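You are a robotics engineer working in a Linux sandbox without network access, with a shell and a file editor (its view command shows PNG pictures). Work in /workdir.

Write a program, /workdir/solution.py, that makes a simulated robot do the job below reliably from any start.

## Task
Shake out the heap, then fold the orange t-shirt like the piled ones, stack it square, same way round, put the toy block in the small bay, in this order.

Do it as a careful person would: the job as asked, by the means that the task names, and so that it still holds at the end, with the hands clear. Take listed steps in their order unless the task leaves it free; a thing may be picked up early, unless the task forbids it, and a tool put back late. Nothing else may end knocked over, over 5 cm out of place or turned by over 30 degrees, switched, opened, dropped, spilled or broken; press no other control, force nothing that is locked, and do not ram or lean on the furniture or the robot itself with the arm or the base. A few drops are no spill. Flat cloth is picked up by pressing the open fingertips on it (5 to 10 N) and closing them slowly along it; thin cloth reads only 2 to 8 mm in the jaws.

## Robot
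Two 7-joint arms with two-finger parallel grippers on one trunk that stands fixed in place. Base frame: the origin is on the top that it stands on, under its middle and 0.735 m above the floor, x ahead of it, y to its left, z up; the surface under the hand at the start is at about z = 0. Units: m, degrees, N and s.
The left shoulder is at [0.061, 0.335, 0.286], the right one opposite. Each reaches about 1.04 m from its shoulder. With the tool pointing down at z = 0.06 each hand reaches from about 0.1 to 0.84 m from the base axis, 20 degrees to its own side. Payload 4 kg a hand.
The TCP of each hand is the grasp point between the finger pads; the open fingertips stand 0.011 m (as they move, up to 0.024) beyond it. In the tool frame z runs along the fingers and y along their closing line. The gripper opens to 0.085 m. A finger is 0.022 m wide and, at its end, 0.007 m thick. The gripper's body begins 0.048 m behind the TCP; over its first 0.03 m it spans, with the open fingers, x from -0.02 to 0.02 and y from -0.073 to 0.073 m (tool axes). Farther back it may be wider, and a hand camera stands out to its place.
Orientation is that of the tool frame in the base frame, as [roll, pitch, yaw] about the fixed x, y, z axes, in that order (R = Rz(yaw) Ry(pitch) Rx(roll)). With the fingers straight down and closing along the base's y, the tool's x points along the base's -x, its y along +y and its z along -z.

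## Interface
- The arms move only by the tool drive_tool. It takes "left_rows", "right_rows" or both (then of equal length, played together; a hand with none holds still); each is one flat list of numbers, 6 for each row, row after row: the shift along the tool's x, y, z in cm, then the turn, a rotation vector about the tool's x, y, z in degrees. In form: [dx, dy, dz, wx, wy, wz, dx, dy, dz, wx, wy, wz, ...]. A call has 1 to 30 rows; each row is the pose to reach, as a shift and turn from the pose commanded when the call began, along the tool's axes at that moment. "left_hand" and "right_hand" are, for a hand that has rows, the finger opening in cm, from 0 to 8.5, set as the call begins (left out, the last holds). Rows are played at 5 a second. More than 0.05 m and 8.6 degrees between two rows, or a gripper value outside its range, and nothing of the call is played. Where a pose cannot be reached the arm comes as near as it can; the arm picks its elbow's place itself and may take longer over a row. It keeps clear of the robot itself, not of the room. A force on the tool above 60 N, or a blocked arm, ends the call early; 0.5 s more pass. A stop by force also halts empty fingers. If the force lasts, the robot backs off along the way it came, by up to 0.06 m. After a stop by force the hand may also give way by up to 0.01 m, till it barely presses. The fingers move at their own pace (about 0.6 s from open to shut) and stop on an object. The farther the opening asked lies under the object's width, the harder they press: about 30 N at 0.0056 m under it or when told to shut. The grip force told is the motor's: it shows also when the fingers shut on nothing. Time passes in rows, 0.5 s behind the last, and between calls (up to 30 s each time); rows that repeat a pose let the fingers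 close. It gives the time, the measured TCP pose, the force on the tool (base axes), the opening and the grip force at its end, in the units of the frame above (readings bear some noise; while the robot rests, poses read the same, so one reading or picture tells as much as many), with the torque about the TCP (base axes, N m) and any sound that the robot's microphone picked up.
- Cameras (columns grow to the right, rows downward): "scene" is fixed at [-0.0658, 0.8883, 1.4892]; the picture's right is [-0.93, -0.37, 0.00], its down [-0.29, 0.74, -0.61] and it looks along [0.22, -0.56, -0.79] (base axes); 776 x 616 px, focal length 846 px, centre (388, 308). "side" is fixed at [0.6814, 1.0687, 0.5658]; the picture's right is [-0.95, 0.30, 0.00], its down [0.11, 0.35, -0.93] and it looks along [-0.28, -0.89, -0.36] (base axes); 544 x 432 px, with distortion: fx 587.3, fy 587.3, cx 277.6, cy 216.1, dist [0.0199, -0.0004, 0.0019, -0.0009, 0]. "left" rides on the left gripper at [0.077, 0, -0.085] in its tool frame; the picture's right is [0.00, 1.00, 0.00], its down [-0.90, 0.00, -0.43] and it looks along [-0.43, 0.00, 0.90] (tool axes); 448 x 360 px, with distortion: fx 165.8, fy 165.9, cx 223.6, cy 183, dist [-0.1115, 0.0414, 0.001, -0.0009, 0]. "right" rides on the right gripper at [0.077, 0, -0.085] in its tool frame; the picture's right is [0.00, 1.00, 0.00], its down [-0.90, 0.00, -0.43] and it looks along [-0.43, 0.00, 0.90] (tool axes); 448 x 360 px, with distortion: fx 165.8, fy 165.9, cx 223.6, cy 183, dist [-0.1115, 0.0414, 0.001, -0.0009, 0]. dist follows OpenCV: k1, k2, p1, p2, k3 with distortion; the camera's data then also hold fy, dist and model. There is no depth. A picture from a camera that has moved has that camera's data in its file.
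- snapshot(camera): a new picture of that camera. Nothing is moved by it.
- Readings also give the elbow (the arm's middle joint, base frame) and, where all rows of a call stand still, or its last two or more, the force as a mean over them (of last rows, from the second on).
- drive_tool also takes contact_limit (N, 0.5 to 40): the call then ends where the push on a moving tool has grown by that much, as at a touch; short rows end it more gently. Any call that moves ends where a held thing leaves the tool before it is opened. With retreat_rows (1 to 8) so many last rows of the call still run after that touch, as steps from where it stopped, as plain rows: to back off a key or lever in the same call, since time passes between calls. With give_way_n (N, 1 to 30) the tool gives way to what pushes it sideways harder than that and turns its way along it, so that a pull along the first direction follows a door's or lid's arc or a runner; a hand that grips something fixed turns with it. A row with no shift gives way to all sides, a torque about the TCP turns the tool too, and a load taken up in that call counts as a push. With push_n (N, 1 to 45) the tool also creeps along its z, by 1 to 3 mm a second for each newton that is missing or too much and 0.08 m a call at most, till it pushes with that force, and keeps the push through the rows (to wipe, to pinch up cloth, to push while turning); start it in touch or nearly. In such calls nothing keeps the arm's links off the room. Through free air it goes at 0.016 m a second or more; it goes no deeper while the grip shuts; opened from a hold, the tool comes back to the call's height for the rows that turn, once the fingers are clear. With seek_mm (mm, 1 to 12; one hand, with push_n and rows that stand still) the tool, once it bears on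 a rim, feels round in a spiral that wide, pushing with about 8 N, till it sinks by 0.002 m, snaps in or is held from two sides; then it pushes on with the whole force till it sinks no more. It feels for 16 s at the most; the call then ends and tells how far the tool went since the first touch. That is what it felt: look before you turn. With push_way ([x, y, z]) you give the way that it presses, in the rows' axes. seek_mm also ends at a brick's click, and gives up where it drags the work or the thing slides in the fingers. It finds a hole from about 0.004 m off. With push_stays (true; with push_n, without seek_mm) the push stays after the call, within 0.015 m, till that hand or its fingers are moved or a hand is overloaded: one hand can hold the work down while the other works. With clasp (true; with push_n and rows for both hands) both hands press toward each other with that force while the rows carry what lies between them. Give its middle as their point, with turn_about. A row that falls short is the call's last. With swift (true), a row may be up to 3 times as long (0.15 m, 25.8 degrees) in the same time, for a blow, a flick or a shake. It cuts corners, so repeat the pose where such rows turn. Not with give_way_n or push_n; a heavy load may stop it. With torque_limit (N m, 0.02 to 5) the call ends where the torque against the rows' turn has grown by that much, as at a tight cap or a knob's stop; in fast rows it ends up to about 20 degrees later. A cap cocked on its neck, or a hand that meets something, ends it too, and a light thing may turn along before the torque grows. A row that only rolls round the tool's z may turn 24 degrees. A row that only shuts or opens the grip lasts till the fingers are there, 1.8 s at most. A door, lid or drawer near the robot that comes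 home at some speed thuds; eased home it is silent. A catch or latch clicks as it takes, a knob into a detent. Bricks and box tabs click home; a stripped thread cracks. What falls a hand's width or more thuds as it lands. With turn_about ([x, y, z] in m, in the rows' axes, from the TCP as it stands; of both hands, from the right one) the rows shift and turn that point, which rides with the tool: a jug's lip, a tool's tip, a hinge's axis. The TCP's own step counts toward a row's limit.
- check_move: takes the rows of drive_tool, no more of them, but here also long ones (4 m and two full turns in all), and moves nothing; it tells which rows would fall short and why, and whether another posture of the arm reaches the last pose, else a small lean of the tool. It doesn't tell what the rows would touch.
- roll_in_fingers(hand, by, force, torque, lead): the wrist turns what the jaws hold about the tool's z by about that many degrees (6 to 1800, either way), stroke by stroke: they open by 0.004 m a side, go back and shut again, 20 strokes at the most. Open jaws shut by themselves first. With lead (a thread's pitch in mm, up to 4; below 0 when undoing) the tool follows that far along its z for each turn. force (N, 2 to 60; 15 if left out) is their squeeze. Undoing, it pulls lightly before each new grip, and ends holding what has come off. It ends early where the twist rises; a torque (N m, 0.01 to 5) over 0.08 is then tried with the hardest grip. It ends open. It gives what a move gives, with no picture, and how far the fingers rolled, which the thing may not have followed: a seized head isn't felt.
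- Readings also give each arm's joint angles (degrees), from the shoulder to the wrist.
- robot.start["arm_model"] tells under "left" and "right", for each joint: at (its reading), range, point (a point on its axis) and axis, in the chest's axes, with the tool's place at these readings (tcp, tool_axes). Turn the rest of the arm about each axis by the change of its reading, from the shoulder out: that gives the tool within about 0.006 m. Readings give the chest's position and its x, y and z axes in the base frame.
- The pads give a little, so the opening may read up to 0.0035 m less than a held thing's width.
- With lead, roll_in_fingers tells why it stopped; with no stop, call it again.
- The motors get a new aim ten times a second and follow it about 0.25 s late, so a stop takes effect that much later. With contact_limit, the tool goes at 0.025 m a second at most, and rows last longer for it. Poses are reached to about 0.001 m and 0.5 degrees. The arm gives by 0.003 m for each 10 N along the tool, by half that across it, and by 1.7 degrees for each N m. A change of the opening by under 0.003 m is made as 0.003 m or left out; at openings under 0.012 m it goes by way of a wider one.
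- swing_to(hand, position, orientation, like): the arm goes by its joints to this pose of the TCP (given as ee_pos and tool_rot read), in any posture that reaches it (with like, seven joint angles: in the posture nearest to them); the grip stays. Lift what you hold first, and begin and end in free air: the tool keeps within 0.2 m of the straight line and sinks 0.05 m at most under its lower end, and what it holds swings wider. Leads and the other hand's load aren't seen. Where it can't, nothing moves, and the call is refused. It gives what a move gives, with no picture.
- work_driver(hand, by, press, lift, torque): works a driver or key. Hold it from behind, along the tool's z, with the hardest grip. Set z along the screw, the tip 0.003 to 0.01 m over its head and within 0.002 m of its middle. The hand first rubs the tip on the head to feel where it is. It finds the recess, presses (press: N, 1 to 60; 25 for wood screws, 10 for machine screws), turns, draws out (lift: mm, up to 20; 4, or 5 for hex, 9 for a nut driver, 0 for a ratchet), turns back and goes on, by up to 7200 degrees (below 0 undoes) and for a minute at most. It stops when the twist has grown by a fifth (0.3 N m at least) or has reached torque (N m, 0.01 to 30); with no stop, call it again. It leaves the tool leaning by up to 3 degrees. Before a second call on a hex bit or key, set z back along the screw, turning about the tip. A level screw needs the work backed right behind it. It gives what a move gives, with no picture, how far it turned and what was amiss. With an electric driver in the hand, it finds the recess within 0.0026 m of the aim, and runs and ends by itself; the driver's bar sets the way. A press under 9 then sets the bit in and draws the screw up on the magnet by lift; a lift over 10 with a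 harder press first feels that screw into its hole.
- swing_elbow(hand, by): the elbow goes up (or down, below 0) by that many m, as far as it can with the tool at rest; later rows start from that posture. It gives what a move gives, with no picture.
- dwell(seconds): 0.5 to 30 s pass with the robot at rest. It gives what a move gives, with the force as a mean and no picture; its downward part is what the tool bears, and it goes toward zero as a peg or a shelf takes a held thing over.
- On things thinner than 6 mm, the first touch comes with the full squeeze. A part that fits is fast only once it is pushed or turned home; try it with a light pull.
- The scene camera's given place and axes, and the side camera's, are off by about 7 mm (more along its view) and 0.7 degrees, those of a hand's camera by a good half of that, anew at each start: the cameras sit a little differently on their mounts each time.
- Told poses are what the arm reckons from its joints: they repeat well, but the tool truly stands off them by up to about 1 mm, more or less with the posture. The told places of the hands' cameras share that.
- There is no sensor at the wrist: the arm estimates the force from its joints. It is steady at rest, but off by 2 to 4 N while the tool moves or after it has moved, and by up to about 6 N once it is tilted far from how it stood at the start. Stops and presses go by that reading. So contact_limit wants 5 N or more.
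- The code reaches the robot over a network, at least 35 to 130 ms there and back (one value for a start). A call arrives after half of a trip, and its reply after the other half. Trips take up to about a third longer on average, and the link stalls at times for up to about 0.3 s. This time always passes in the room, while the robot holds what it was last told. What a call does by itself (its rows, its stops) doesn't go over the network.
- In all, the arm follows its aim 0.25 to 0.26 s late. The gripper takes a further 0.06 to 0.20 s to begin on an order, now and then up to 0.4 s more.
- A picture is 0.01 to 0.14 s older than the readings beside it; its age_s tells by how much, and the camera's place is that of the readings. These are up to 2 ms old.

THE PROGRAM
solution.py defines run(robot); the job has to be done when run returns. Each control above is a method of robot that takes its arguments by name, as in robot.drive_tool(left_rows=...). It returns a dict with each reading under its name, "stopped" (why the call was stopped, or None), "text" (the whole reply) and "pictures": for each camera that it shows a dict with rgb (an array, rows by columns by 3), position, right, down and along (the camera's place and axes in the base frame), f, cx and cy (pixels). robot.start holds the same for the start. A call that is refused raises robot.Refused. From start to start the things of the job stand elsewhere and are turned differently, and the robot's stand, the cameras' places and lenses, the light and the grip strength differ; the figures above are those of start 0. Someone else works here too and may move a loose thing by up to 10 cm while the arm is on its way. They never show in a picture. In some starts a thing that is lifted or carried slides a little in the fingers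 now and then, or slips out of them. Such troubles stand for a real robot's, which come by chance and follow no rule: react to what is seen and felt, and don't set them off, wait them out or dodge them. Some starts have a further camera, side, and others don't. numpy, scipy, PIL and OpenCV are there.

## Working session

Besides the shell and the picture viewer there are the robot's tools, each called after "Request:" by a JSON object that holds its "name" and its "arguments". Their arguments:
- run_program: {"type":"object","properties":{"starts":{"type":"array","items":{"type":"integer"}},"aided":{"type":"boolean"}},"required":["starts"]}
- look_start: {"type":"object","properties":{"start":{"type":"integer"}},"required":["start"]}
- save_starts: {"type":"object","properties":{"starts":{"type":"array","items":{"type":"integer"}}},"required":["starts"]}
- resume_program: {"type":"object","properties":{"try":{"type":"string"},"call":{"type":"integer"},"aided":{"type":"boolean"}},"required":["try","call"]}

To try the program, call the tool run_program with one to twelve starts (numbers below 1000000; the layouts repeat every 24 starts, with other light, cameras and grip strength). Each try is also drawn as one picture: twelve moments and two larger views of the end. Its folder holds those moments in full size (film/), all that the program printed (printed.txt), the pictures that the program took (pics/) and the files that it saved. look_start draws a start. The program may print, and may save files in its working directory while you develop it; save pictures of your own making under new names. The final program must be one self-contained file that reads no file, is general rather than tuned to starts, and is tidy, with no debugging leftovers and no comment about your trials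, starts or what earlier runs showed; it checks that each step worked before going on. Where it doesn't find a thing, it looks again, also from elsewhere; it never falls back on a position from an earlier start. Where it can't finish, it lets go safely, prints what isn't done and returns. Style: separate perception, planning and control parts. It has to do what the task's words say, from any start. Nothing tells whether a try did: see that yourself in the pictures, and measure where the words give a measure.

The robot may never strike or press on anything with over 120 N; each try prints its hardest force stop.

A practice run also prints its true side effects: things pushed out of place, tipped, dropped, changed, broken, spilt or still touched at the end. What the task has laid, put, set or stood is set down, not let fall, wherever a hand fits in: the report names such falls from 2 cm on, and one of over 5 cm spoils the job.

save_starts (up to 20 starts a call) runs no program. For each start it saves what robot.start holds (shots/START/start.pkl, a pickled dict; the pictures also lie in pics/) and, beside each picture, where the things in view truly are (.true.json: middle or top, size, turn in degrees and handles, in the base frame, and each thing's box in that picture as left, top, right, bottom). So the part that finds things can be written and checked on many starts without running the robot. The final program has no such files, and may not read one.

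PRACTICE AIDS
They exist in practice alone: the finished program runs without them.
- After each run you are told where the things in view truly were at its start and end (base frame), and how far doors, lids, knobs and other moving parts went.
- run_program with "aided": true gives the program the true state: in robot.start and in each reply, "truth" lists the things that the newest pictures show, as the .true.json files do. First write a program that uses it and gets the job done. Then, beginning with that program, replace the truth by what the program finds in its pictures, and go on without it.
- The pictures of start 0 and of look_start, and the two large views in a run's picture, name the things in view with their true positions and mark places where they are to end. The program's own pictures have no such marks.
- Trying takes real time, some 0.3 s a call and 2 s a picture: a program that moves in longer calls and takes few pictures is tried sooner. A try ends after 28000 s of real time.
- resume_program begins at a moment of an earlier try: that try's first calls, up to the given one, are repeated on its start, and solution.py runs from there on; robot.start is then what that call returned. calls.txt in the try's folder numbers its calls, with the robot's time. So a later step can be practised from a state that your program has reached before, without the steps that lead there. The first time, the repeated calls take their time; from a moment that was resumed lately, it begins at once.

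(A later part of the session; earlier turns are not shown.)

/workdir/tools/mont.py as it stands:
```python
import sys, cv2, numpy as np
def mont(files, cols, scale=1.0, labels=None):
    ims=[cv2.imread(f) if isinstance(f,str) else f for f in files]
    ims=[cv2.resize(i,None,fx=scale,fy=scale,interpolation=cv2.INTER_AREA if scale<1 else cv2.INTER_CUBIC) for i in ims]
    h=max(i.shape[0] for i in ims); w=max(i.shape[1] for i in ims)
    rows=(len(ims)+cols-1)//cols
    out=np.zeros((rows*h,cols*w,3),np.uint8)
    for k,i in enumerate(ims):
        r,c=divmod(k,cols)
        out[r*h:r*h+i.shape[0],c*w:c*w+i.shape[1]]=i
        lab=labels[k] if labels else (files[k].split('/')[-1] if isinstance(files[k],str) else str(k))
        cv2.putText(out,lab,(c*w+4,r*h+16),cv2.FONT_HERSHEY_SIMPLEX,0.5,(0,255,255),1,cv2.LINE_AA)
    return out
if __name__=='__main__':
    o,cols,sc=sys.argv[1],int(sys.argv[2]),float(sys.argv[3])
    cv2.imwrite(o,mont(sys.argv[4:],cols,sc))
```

View /workdir/out/scenes0.png

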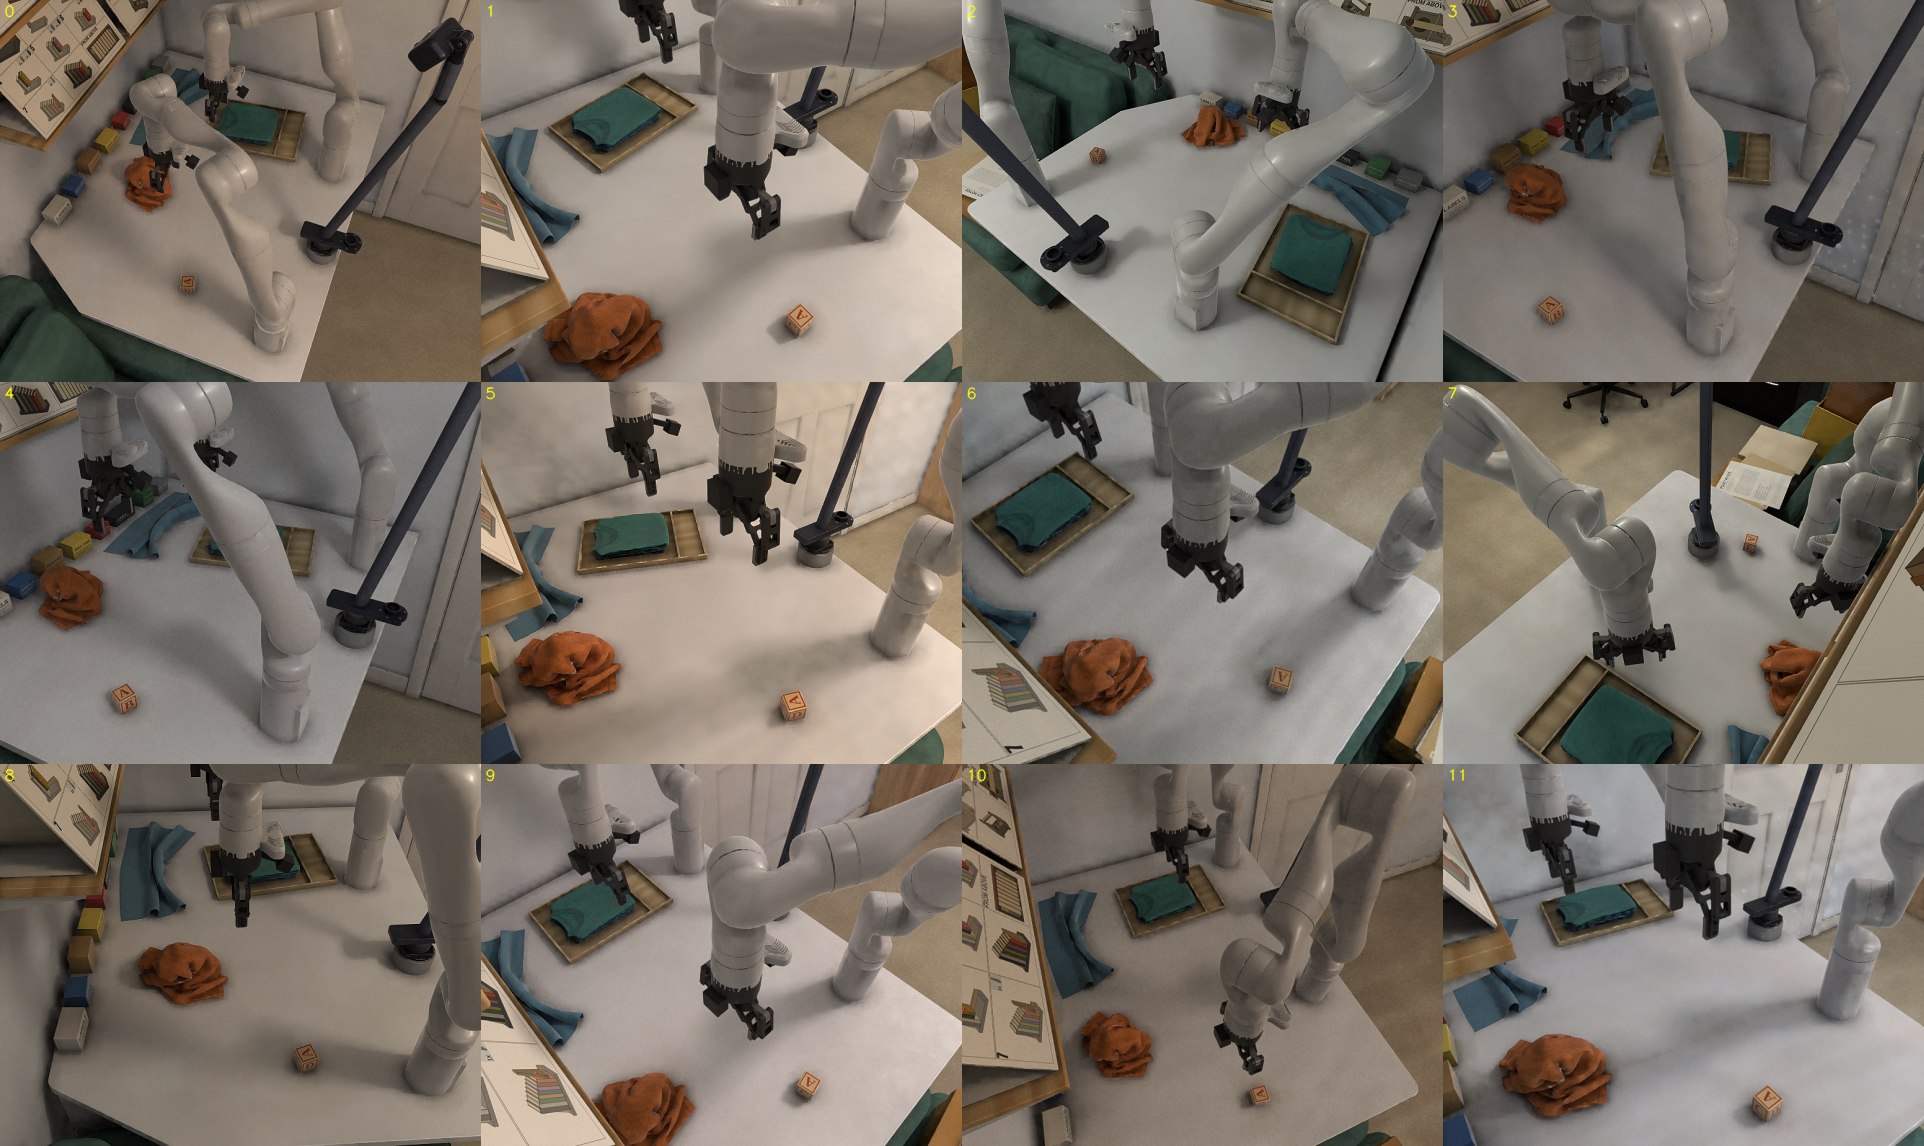

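View /workdir/out/scenes1.png

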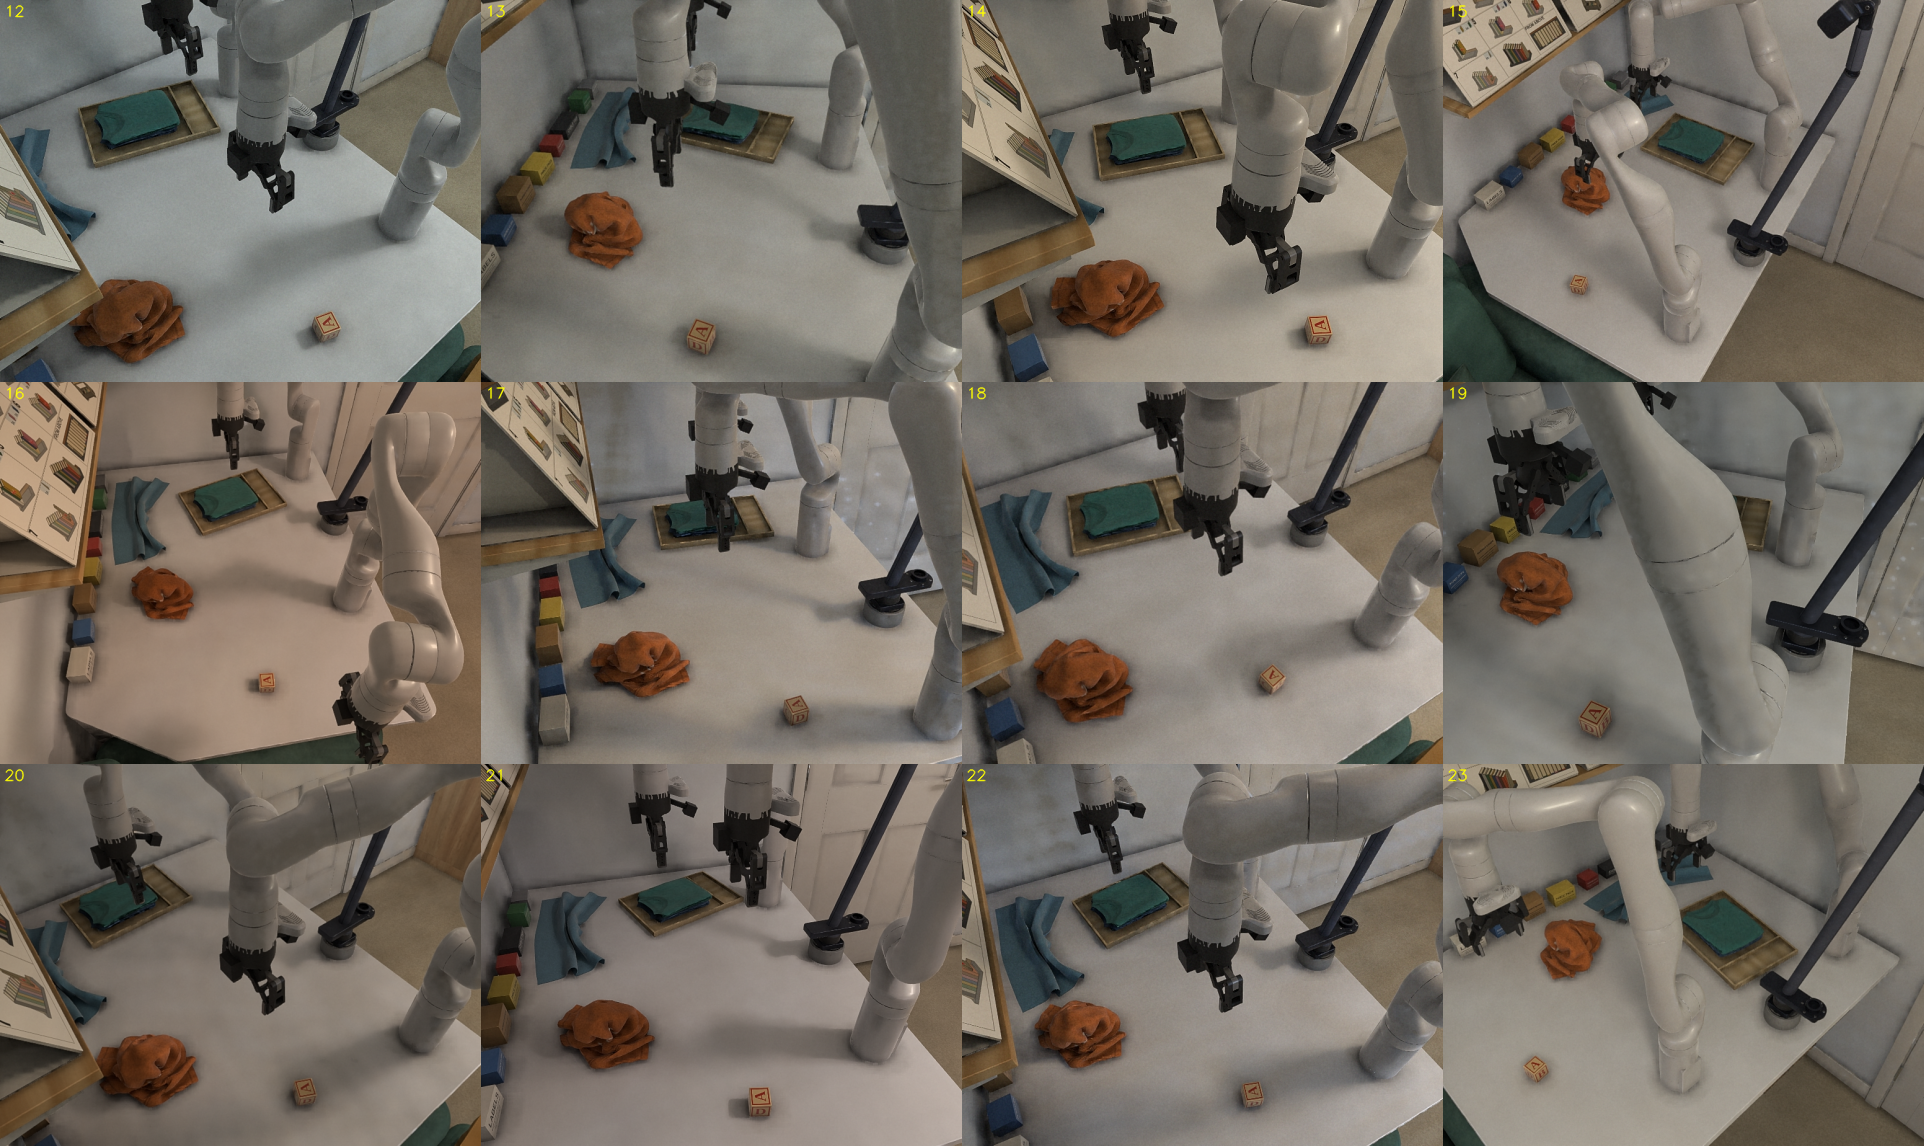

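```bash
cd /workdir; python3 - <<'EOF'
import sys; sys.path.insert(0,'tools')
from mont import *
import json,pickle
def crop(i,c,name,size=400,pad=1.25):
    im=cv2.imread(f'shots/{i}/pics/000_{c}.png')
    for th in json.load(open(f'shots/{i}/pics/000_{c}.true.json'))['things']:
        if th['name']==name:
            l,t,r,b=th['box']; cx,cy=(l+r)/2,(t+b)/2; s=max(r-l,b-t)*pad
            M=np.array([[size/s,0,size/2-cx*size/s],[0,size/s,size/2-cy*size/s]])
            o=cv2.warpAffine(im,M,(size,size),flags=cv2.INTER_CUBIC)
            return np.clip(o.astype(float)*1.6,0,255).astype(np.uint8)
ims=[crop(i,'scene','orange t-shirt',460,1.1) for i in (1,5,13,19)]+[crop(i,'scene','memory tray',460,1.0) for i in (2,6,7,23)]
cv2.imwrite('out/a.png',mont(ims,4))
for i in range(24):
    for th in json.load(open(f'shots/{i}/pics/000_scene.true.json'))['things']:
        if th['name']=='orange t-shirt':
            c=np.array(th['centre']); n=np.array(th['neck'])-c; a=np.arctan2(n[1],n[0]); R=np.array([[np.cos(a),np.sin(a),0],[-np.sin(a),np.cos(a),0],[0,0,1]])
            print(i, round(np.degrees(a)), np.round((np.array(th['own_corners'])-c)@R.T,3)[:,:2].tolist(), np.round(n@R.T,3))
EOF
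```

```text
0 -23 [[-0.075, -0.025], [-0.007, 0.001], [0.074, -0.083], [-0.073, 0.059]] [ 0.087  0.    -0.027]
1 -11 [[-0.074, -0.026], [-0.007, 0.002], [0.074, -0.082], [-0.073, 0.059]] [ 0.088 -0.    -0.027]
2 -11 [[-0.075, -0.025], [-0.007, 0.002], [0.074, -0.083], [-0.073, 0.059]] [ 0.088  0.    -0.027]
3 -6 [[-0.075, -0.026], [-0.007, 0.001], [0.074, -0.082], [-0.072, 0.059]] [ 0.087 -0.    -0.027]
4 -20 [[-0.076, -0.026], [-0.008, 0.001], [0.073, -0.083], [-0.073, 0.059]] [ 0.086  0.    -0.027]
5 -17 [[-0.075, -0.025], [-0.007, 0.002], [0.074, -0.082], [-0.073, 0.06]] [ 0.087  0.    -0.027]
6 -15 [[-0.075, -0.024], [-0.008, 0.002], [0.073, -0.082], [-0.073, 0.061]] [ 0.087  0.    -0.027]
7 37 [[-0.075, -0.026], [-0.008, 0.001], [0.074, -0.082], [-0.073, 0.059]] [ 0.087 -0.    -0.027]
8 3 [[-0.076, -0.026], [-0.008, 0.001], [0.073, -0.082], [-0.074, 0.059]] [ 0.087 -0.    -0.027]
9 2 [[-0.075, -0.025], [-0.007, 0.001], [0.074, -0.083], [-0.073, 0.06]] [ 0.087  0.    -0.027]
10 -27 [[-0.075, -0.024], [-0.008, 0.002], [0.073, -0.082], [-0.073, 0.06]] [ 0.087  0.    -0.027]
11 -22 [[-0.075, -0.025], [-0.007, 0.002], [0.074, -0.083], [-0.073, 0.06]] [ 0.087  0.    -0.027]
12 -13 [[-0.076, -0.024], [-0.008, 0.002], [0.073, -0.082], [-0.073, 0.06]] [ 0.086 -0.    -0.027]
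13 -27 [[-0.076, -0.024], [-0.008, 0.002], [0.072, -0.083], [-0.073, 0.061]] [ 0.087  0.    -0.027]
14 2 [[-0.075, -0.025], [-0.007, 0.001], [0.074, -0.083], [-0.073, 0.06]] [ 0.087  0.    -0.027]
15 -9 [[-0.075, -0.025], [-0.007, 0.002], [0.073, -0.082], [-0.073, 0.059]] [ 0.087  0.    -0.027]
16 -18 [[-0.076, -0.025], [-0.008, 0.002], [0.072, -0.082], [-0.073, 0.06]] [ 0.086  0.    -0.027]
17 4 [[-0.076, -0.025], [-0.008, 0.002], [0.073, -0.082], [-0.073, 0.06]] [ 0.086  0.    -0.027]
18 -28 [[-0.074, -0.026], [-0.007, 0.001], [0.075, -0.083], [-0.073, 0.059]] [ 0.087  0.    -0.027]
19 -16 [[-0.075, -0.025], [-0.008, 0.002], [0.073, -0.082], [-0.073, 0.06]] [ 0.087 -0.    -0.027]
20 -11 [[-0.074, -0.026], [-0.007, 0.002], [0.074, -0.082], [-0.073, 0.059]] [ 0.087  0.    -0.027]
21 -9 [[-0.075, -0.026], [-0.007, 0.001], [0.074, -0.082], [-0.074, 0.059]] [ 0.087 -0.    -0.027]
22 -15 [[-0.075, -0.024], [-0.008, 0.002], [0.072, -0.082], [-0.073, 0.061]] [ 0.087  0.    -0.027]
23 -20 [[-0.075, -0.025], [-0.008, 0.001], [0.073, -0.083], [-0.073, 0.06]] [ 0.086  0.    -0.027]
```

View /workdir/out/a.png

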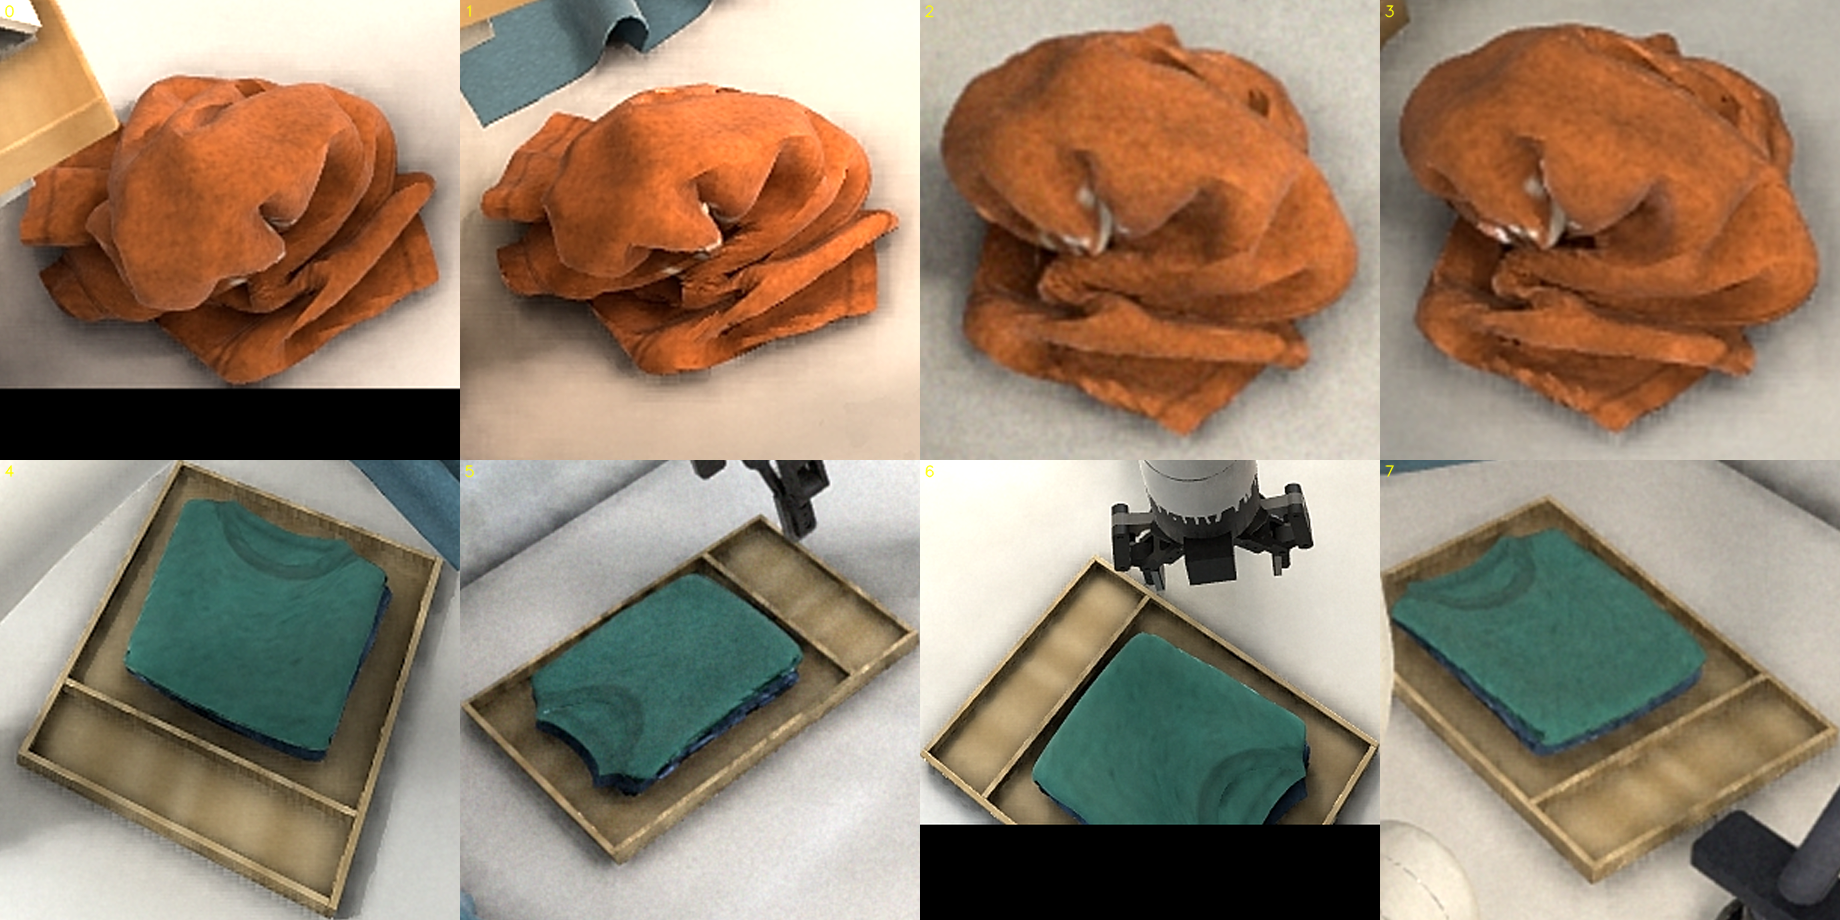

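```bash
cd /workdir; mkdir -p exp; cat > exp/base.py <<'EOF'
import math, time, pickle
import numpy as np, cv2
from scipy.spatial.transform import Rotation as Rot, Slerp

DOWN = np.array([[-1., 0, 0], [0, 1, 0], [0, 0, -1]])
def Rz(d): return Rot.from_euler('z', d, degrees=True).as_matrix()
def Ry(d): return Rot.from_euler('y', d, degrees=True).as_matrix()
def Rx(d): return Rot.from_euler('x', d, degrees=True).as_matrix()
def down(yaw=0): return Rz(yaw) @ DOWN
def V(*a): return np.array(a, float)

class Arms:
    def __init__(s, robot):
        s.r = robot; s.last = robot.start; s.cmd = {}; s.n = 0
        s.sync()
    def meas(s, h):
        return np.array(s.last[h + '_ee_pos']), Rot.from_euler('xyz', s.last[h + '_tool_rot'], degrees=True).as_matrix()
    def sync(s, hands=('left', 'right')):
        for h in hands: s.cmd[h] = s.meas(h)
    def rows(s, h, poses):
        p0, R0 = s.cmd[h]; out = []
        for p, R in poses:
            out += list(R0.T @ (p - p0) * 100) + list(Rot.from_matrix(R0.T @ R).as_rotvec(degrees=True))
        return [float(round(v, 4)) for v in out]
    def play(s, paths, grip=None, **kw):
        n = max(len(p) for p in paths.values())
        paths = {h: list(p) + [p[-1]] * (n - len(p)) for h, p in paths.items()}
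        for i in range(0, n, 30):
            a = dict(kw)
            for h, p in paths.items():
                a[h + '_rows'] = s.rows(h, p[i:i + 30])
                if grip and h in grip and i == 0: a[h + '_hand'] = grip[h]
            t = time.time()
            s.last = s.r.drive_tool(**a)
            print('   call', len(paths[h][i:i+30]), 'rows, t', s.last['time_s'], 'real %.1f' % (time.time() - t), 'stopped', s.last['stopped'], list(s.last.get('pictures', {})))
            for h, p in paths.items():
                s.cmd[h] = p[i:i + 30][-1]
                m = s.meas(h)
                err = np.linalg.norm(m[0] - s.cmd[h][0])
                print('     ', h, m[0], 'err %.4f' % err, 'F', s.last[h + '_contact_force'], 'w', s.last[h + '_grip_width'], s.last[h + '_gripper_force'])
                if s.last['stopped'] or 'push_n' in kw or err > 0.01: s.sync([h])
            extra = [l for l in s.last['text'].split('\n') if not l.startswith(('left_', 'right_', 'time_s', 'chest'))]
            if extra: print('      ', extra)
            if s.last['stopped']: return s.last
        return s.last
    def move(s, goals, step=0.045, turn=8.0, grip=None, **kw):
        """goals: hand -> list of (p,R) waypoints"""
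        goals = {h: (g if isinstance(g, list) else [g]) for h, g in goals.items()}
        k = max(len(g) for g in goals.values())
        paths = {h: [] for h in goals}; cur = {h: s.cmd[h] for h in goals}
        for i in range(k):
            tg = {h: g[min(i, len(g) - 1)] for h, g in goals.items()}
            tg = {h: (np.array(t[0], float), cur[h][1] if t[1] is None else t[1]) for h, t in tg.items()}
            n = 1
            for h in goals:
                n = max(n, math.ceil(np.linalg.norm(tg[h][0] - cur[h][0]) / step), math.ceil(np.degrees(Rot.from_matrix(cur[h][1].T @ tg[h][1]).magnitude()) / turn))
            for h in goals:
                rv = Rot.from_matrix(cur[h][1].T @ tg[h][1]).as_rotvec()
                for j in range(1, n + 1):
                    paths[h].append((cur[h][0] + (tg[h][0] - cur[h][0]) * j / n, cur[h][1] @ Rot.from_rotvec(rv * j / n).as_matrix()))
                cur[h] = tg[h]
        return s.play(paths, grip, **kw)
    def grip(s, g, n=4, **kw):
        return s.play({h: [s.cmd[h]] * n for h in g}, g, **kw)
    def snap(s, *cams):
        out = []
        for c in cams:
            t = time.time()
            r = s.r.snapshot(camera=c); out.append(r['pictures'][c]); s.last = r
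            print('   snap', c, 'real %.1f' % (time.time() - t))
        return out
    def truth(s, name):
        t = s.last.get('truth')
        if isinstance(t, dict): t = t.get('things', t)
        for th in t:
            if th['name'] == name: return th
EOF
cat > exp/e1.py <<'EOF'
def run(robot):
    A = Arms(robot)
    print(robot.start['truth'])
    sh = A.truth('orange t-shirt'); c = np.array(sh['centre'])
    A.move({'left': (V(c[0]-0.04, c[1], 0.25), down()), 'right': (V(0.4, -0.35, 0.35), down())})
    A.snap('left', 'right')
    A.move({'left': (V(c[0], c[1], 0.05), down())}, step=0.03)
    A.grip({'left': 0})
    A.snap('left', 'side')
    A.move({'left': [(V(c[0]-0.05, c[1], 0.25), down()), (V(0.45, 0.1, 0.55), down())]})
    print(A.truth('orange t-shirt'))
    A.snap('left', 'side', 'scene')
    print(A.truth('orange t-shirt'))
EOF
cat exp/base.py exp/e1.py > solution.py
```

```text
(no output)
```

Request:
{"name": "run_program", "arguments": {"starts": [0], "aided": true}}

```text
start 0: the program ran to its end; ended at 12 s after 11 calls; force stops 0; side effects: child tee is still touched; picture: runs/003_start0/film.png
truly, at the start (base frame, m): orange t-shirt middle [0.646, -0.04, 0.032], its own corners (two of the hem, then the upper outer ends) [[0.567, -0.034, 0.001], [0.64, -0.036, 0.001], [0.682, -0.145, 0.001], [0.602, 0.043, 0.001]], the middle of its top edge [0.726, -0.074, 0.005], 21% lying open; toy block middle [0.347, 0.271, 0.02], turned -72.0 degrees; small bay top [0.247, -0.442, 0.005], turned -83.0 degrees; folded teal t-shirt middle [0.415, -0.418, 0.036], turned -82.0 degrees; folded blue t-shirt middle [0.429, -0.42, 0.015], turned -85.0 degrees; memory tray middle [0.385, -0.425, 0.009], turned -83.0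 degrees
truly, at the end (base frame, m): orange t-shirt middle [0.481, 0.072, 0.428], its own corners (two of the hem, then the upper outer ends) [[0.405, 0.051, 0.362], [0.449, 0.054, 0.408], [0.538, 0.011, 0.362], [0.451, 0.112, 0.268]], the middle of its top edge [0.573, 0.069, 0.406], 14% lying open; toy block middle [0.347, 0.271, 0.02], turned -72.0 degrees; small bay top [0.247, -0.442, 0.005], turned -83.0 degrees; folded teal t-shirt middle [0.415, -0.418, 0.036], turned -82.0 degrees; folded blue t-shirt middle [0.429, -0.42, 0.015], turned -85.0 degrees; memory tray middle [0.385, -0.425, 0.009], turned -83.0 degrees
p_z': [0.0, 0.04]}, {'name': 'small bay', 'top': [0.247, -0.442, 0.005], 'size': [0.238, 0.07], 'yaw': -83.0}, {'name': 'folded teal t-shirt', 'centre': [0.415, -0.418, 0.036], 'size': [0.189, 0.229, 0.021], 'yaw': -82.0, 'tilt': 0, 'foot_top_z': [0.026, 0.047]}, {'name': 'folded blue t-shirt', 'centre': [0.429, -0.42, 0.015], 'size': [0.189, 0.229, 0.021], 'yaw': -85.0, 'tilt': 0, 'foot_top_z': [0.003, 0.027]}, {'name': 'memory tray', 'centre': [0.385, -0.425, 0.009], 'size': [0.25, 0.36, 0.018], 'yaw': -83.0, 'tilt': 0, 'foot_top_z': [0.0, 0.018]}]
   call 6 rows, t 2.0 real 2.5 stopped None []
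      left [ 0.6053 -0.0403  0.2497] err 0.0008 F [-0.7, -0.2, -0.2] w 0.0853 0.1
      right [ 0.3995 -0.35    0.3506] err 0.0008 F [0.5, 1.9, -1.8] w 0.0853 0.0
       ["left joints allow a turn about the tool's z of: [40.0, -330.0]", "right joints allow a turn about the tool's z of: [350.0, 0.0]"]
   snap left real 1.5
   snap right real 0.6
   call 7 rows, t 4.3 real 7.5 stopped None []
      left [ 0.6457 -0.0394  0.05  ] err 0.0007 F [-0.5, 0.3, 0.0] w 0.0853 0.0
       ["left joints allow a turn about the tool's z of: [40.0, -340.0]"]
   call 4 rows, t 7.5 real 37.1 stopped None []
      left [ 0.6455 -0.0395  0.0499] err 0.0007 F [-0.6, 0.0, 0.8] w 0.0133 29.9
       ["left joints allow a turn about the tool's z of: [40.0, -340.0]"]
   snap left real 3.4
   snap side real 2.3
   call 14 rows, t 12.0 real 53.9 stopped None []
      left [0.48   0.0709 0.4851] err 0.0772 F [-0.9, -0.2, -3.0] w 0.0133 30.3
       ['left hand out of reach, approached as far as the arm can: row 13 (row 13: joint 6 at its end (1 is at the shoulder); short by 0.037 m and 0.0 degrees)', "left joints allow a turn about the tool's z of: [30.0, -330.0]"]
{'name': 'orange t-shirt', 'centre': [0.481, 0.072, 0.428], 'corners': [[0.383, 0.116, 0.335], [0.392, 0.029, 0.391], [0.55, 0.004, 0.367], [0.583, 0.081, 0.414]], 'top_z': 0.52, 'own_corners': [[0.405, 0.051, 0.362], [0.449, 0.054, 0.408], [0.538, 0.011, 0.363], [0.451, 0.113, 0.268]], 'lies_open': 0.14, 'neck': [0.573, 0.069, 0.406]}
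   snap left real 1.6
   snap side real 1.8
   snap scene real 2.1
{'name': 'orange t-shirt', 'centre': [0.481, 0.072, 0.428], 'corners': [[0.383, 0.115, 0.335], [0.392, 0.029, 0.391], [0.55, 0.005, 0.367], [0.583, 0.081, 0.414]], 'top_z': 0.52, 'own_corners': [[0.405, 0.051, 0.362], [0.449, 0.054, 0.408], [0.538, 0.011, 0.362], [0.451, 0.112, 0.268]], 'lies_open': 0.14, 'neck': [0.573, 0.069, 0.406]}
```

```bash
cd /workdir; ls -R runs/003_start0; cat runs/003_start0/calls.txt | cut -c1-250
```

```text
runs/003_start0:
calls.txt
film
film.png
pics
printed.txt
solution.py

runs/003_start0/film:
00_0s.png
01_0s.png
02_7s.png
03_7s.png
04_7s.png
05_7s.png
06_12s.png
07_12s.png
08_12s.png
09_12s.png
10_12s.png
11_12s.png

runs/003_start0/pics:
000_left.json
000_left.png
000_right.json
000_right.png
000_scene.json
000_scene.png
000_side.json
000_side.png
002_left.json
002_left.png
003_right.json
003_right.png
007_left.json
007_left.png
008_side.json
008_side.png
010_left.json
010_left.png
011_side.json
011_side.png
012_scene.json
012_scene.png
1 2.0 s drive_tool
2 2.0 s snapshot
3 2.1 s snapshot
4 4.3 s drive_tool
5 7.5 s drive_tool
6 7.5 s snapshot
7 7.6 s snapshot
8 12.0 s drive_tool
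9 12.1 s snapshot
10 12.2 s snapshot
11 12.3 s snapshot
```

View /workdir/runs/003_start0/film.png

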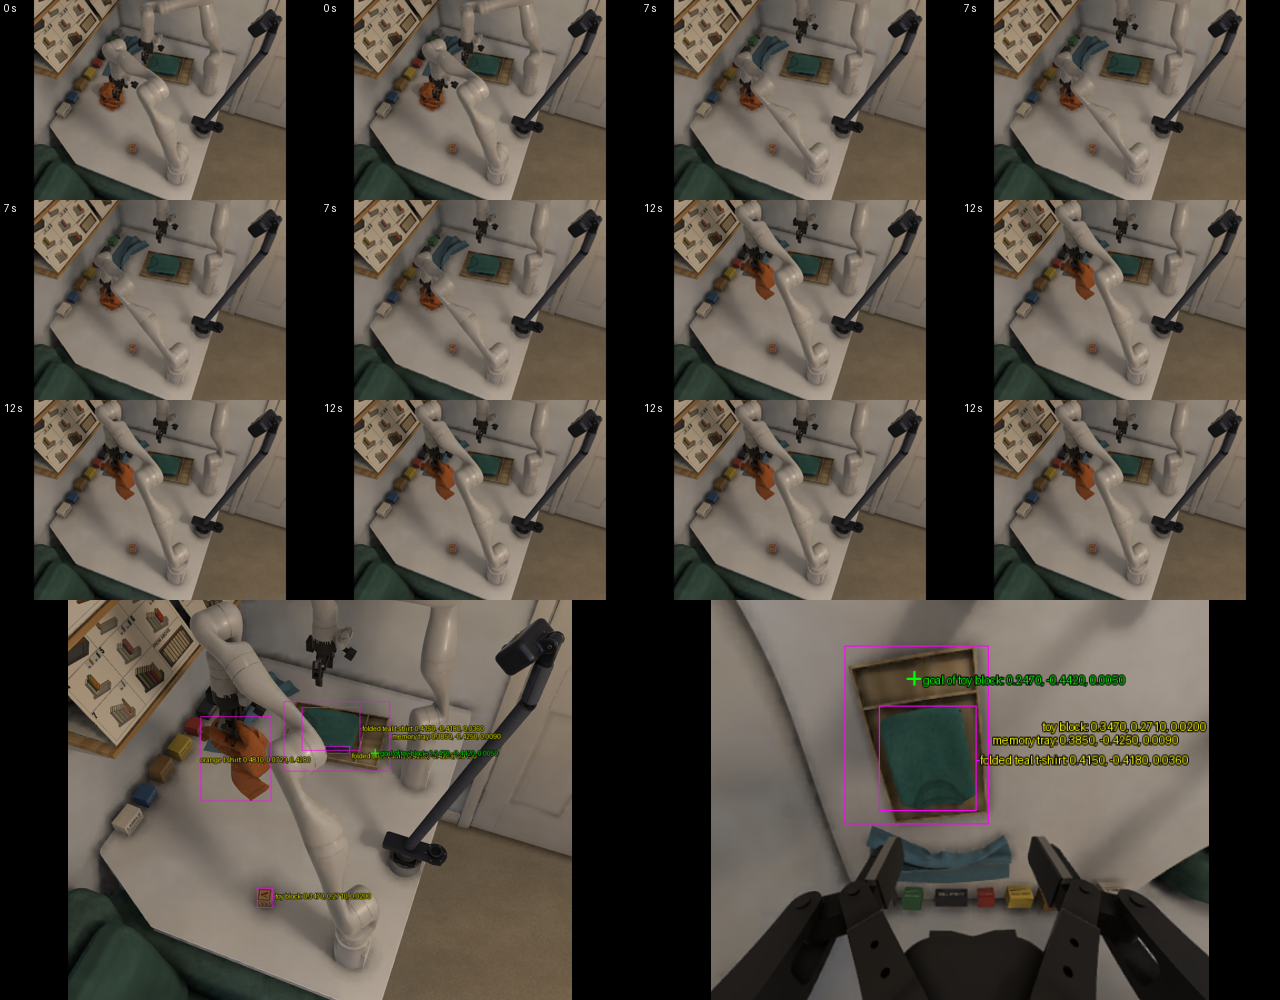

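```bash
cd /workdir; P=runs/003_start0/pics; python3 - <<'EOF'
import sys; sys.path.insert(0,'tools')
from mont import *
P='runs/003_start0/pics/'
ims=[cv2.resize(np.clip(cv2.imread(P+f).astype(float)*1.5,0,255).astype(np.uint8),(620,496),interpolation=cv2.INTER_CUBIC) for f in ['002_left.png','007_left.png','008_side.png','010_left.png','011_side.png','012_scene.png']]
cv2.imwrite('out/a.png',mont(ims,3))
EOF
```

```text
(no output)
```

View /workdir/out/a.png

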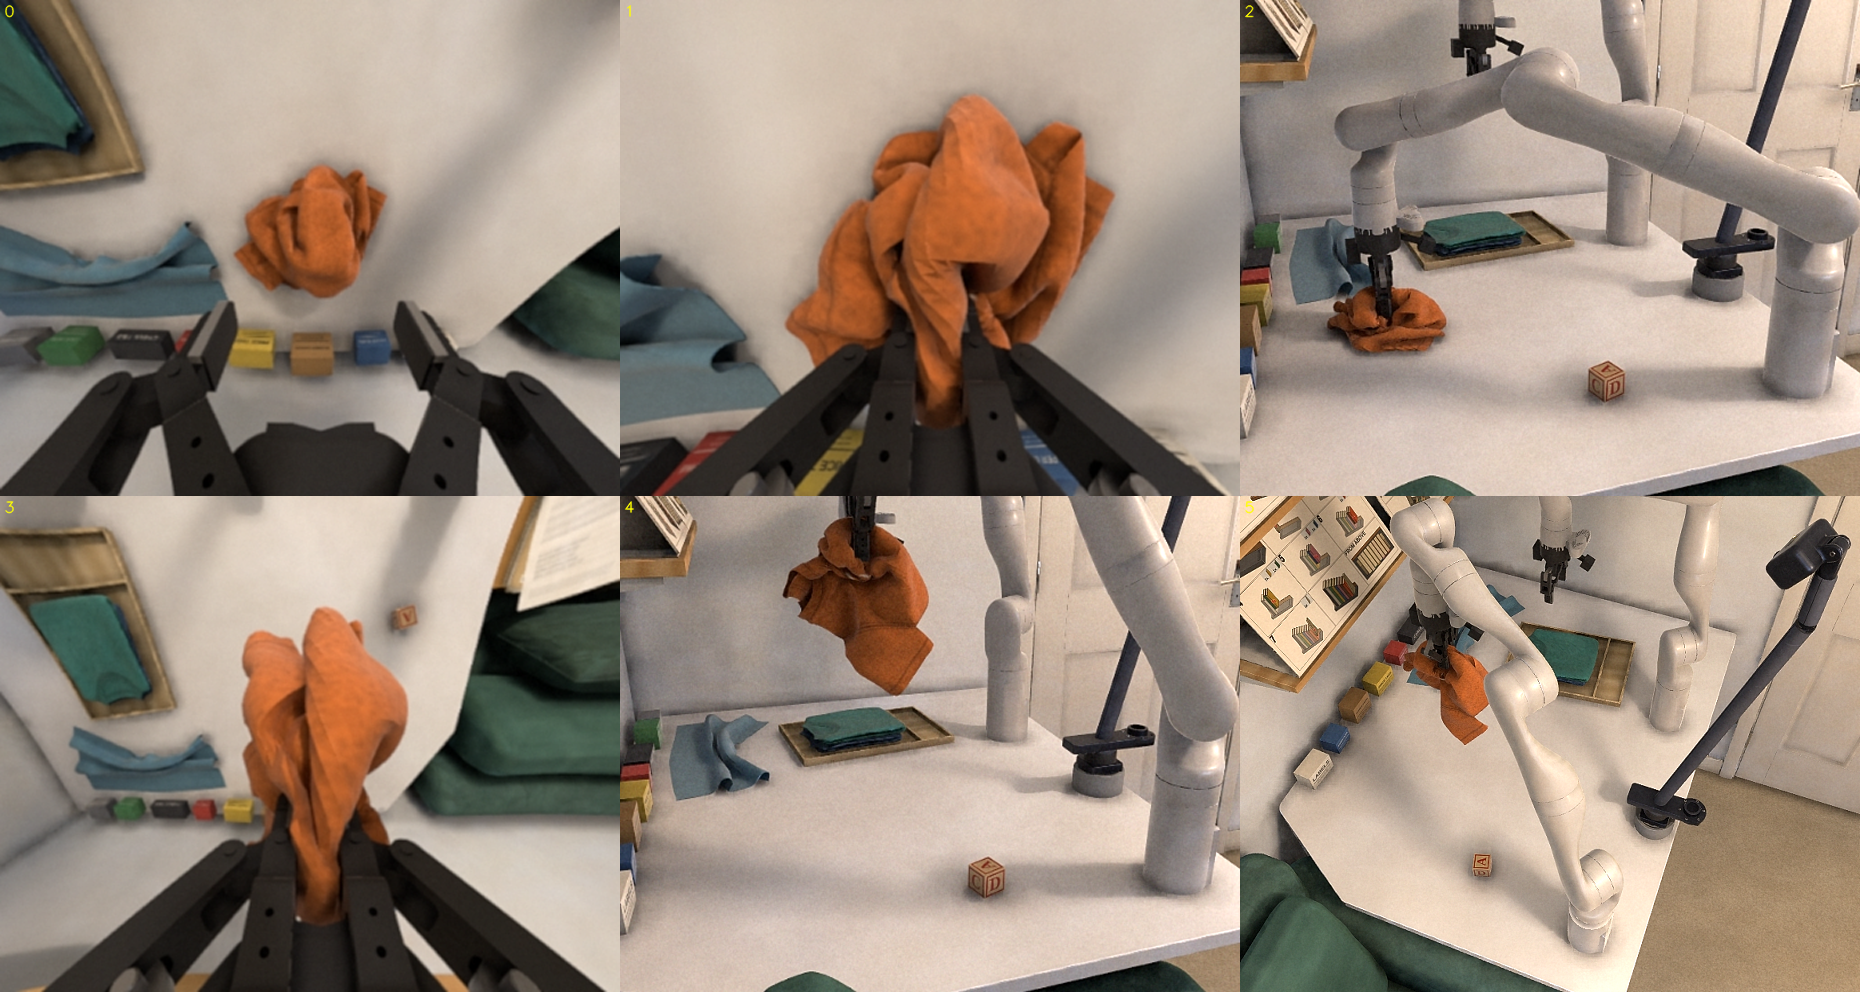

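```bash
cd /workdir; cat > tools/geo.py <<'EOF'
import numpy as np, cv2, json, pickle, sys
sys.path.insert(0,'/workdir/tools')
from mont import mont
def load(path):
    p=json.load(open(path.replace('.png','.json')))
    for k in ('position','right','down','along'): p[k]=np.array(p[k],float)
    p['rgb']=cv2.imread(path)[:,:,::-1].copy()
    return p
def project(p,X):
    d=np.asarray(X,float)-p['position']
    z=d@p['along']; x=d@p['right']/z; y=d@p['down']/z
    ok=z>0.01
    if 'dist' in p:
        k1,k2,p1,p2,k3=p['dist']; r2=x*x+y*y; g=1+k1*r2+k2*r2**2+k3*r2**3
        x,y=x*g+2*p1*x*y+p2*(r2+2*x*x), y*g+p1*(r2+2*y*y)+2*p2*x*y
    return np.where(ok,p['cx']+p['f']*x,-1e4), np.where(ok,p['cy']+p.get('fy',p['f'])*y,-1e4)
def ray(p,u,v):
    K=np.array([[p['f'],0,p['cx']],[0,p.get('fy',p['f']),p['cy']],[0,0,1]])
    x,y=cv2.undistortPointsIter(np.array([[[u,v]]],float),K,np.array(p.get('dist',[0]*5),float),None,None,(3,50,1e-8))[0,0]
    d=p['along']+x*p['right']+y*p['down']; return d/np.linalg.norm(d)
def onplane(p,u,v,z=0):
    d=ray(p,u,v); return p['position']+d*(z-p['position'][2])/d[2]
def ortho(p,x0,x1,y0,y1,res=0.002,z=0.0,gain=1.5,grid=0.1):
    """image: up = +x, left = +y"""
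    xs=np.arange(x1,x0,-res); ys=np.arange(y1,y0,-res)
    X=np.stack(list(np.meshgrid(xs,ys,indexing='ij'))+[np.full((len(xs),len(ys)),z)],-1)
    u,v=project(p,X)
    o=cv2.remap(p['rgb'][:,:,::-1].copy(),u.astype(np.float32),v.astype(np.float32),cv2.INTER_CUBIC)
    o=np.clip(o*float(gain),0,255).astype(np.uint8)
    if grid:
        for gx in np.arange(np.ceil(x0/grid)*grid,x1,grid):
            for gy in np.arange(np.ceil(y0/grid)*grid,y1,grid):
                c=(int(round((y1-gy)/res)),int(round((x1-gx)/res))); cv2.drawMarker(o,c,(255,0,0),cv2.MARKER_CROSS,6,1)
            cv2.putText(o,'%.2f'%gx,(2,int((x1-gx)/res)+4),0,0.4,(255,0,0),1,cv2.LINE_AA)
        for gy in np.arange(np.ceil(y0/grid)*grid,y1,grid):
            cv2.putText(o,'%.2f'%gy,(int((y1-gy)/res)-14,o.shape[0]-4),0,0.4,(255,0,0),1,cv2.LINE_AA)
    return o
def mark(o,x1,y1,res,pts,col=(0,255,0)):
    for q in pts: cv2.circle(o,(int(round((y1-q[1])/res)),int(round((x1-q[0])/res))),4,col,1,cv2.LINE_AA)
def bright(path,g=1.5,size=None):
    o=np.clip(cv2.imread(path).astype(float)*g,0,255).astype(np.uint8)
    return cv2.resize(o,size,interpolation=cv2.INTER_CUBIC if size[0]>o.shape[1] else cv2.INTER_AREA) if size else o
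EOF
python3 - <<'EOF'
import sys; sys.path.insert(0,'tools')
from geo import *
P='runs/003_start0/pics/'
ims=[]
for f in ('002_left.png','007_left.png'):
    o=ortho(load(P+f),0.5,0.8,-0.19,0.11,0.0005,0.005,grid=0.05)
    mark(o,0.8,0.11,0.0005,[[0.567,-0.034],[0.64,-0.036],[0.682,-0.145],[0.602,0.043],[0.726,-0.074]]); ims.append(o)
cv2.imwrite('out/a.png',mont(ims,2))
# shelf corner by triangulation in the frame of the towel
def tri(obs):
    A=np.zeros((3,3)); b=np.zeros(3)
    for o,d in obs:
        M=np.eye(3)-np.outer(d,d); A+=M; b+=M@o
    return np.linalg.solve(A,b)
s=load('shots/0/pics/000_scene.png'); d=load('shots/0/pics/000_side.png')
print('shelf corner',tri([(s['position'],ray(s,74,236)),(d['position'],ray(d,60,57))]))
ims=[]
for i in (0,7,23,20):
    ims.append(np.maximum(ortho(load(f'shots/{i}/pics/000_left.png'),-0.15,1.0,-0.9,0.9,0.002)*(np.arange(900)<450)[None,:,None].astype(np.uint8),ortho(load(f'shots/{i}/pics/000_right.png'),-0.15,1.0,-0.9,0.9,0.002)*(np.arange(900)>=450)[None,:,None].astype(np.uint8)))
cv2.imwrite('out/b.png',mont(ims,2))
EOF
```

```text
shelf corner [0.71890471 0.2329052  0.48873362]
```

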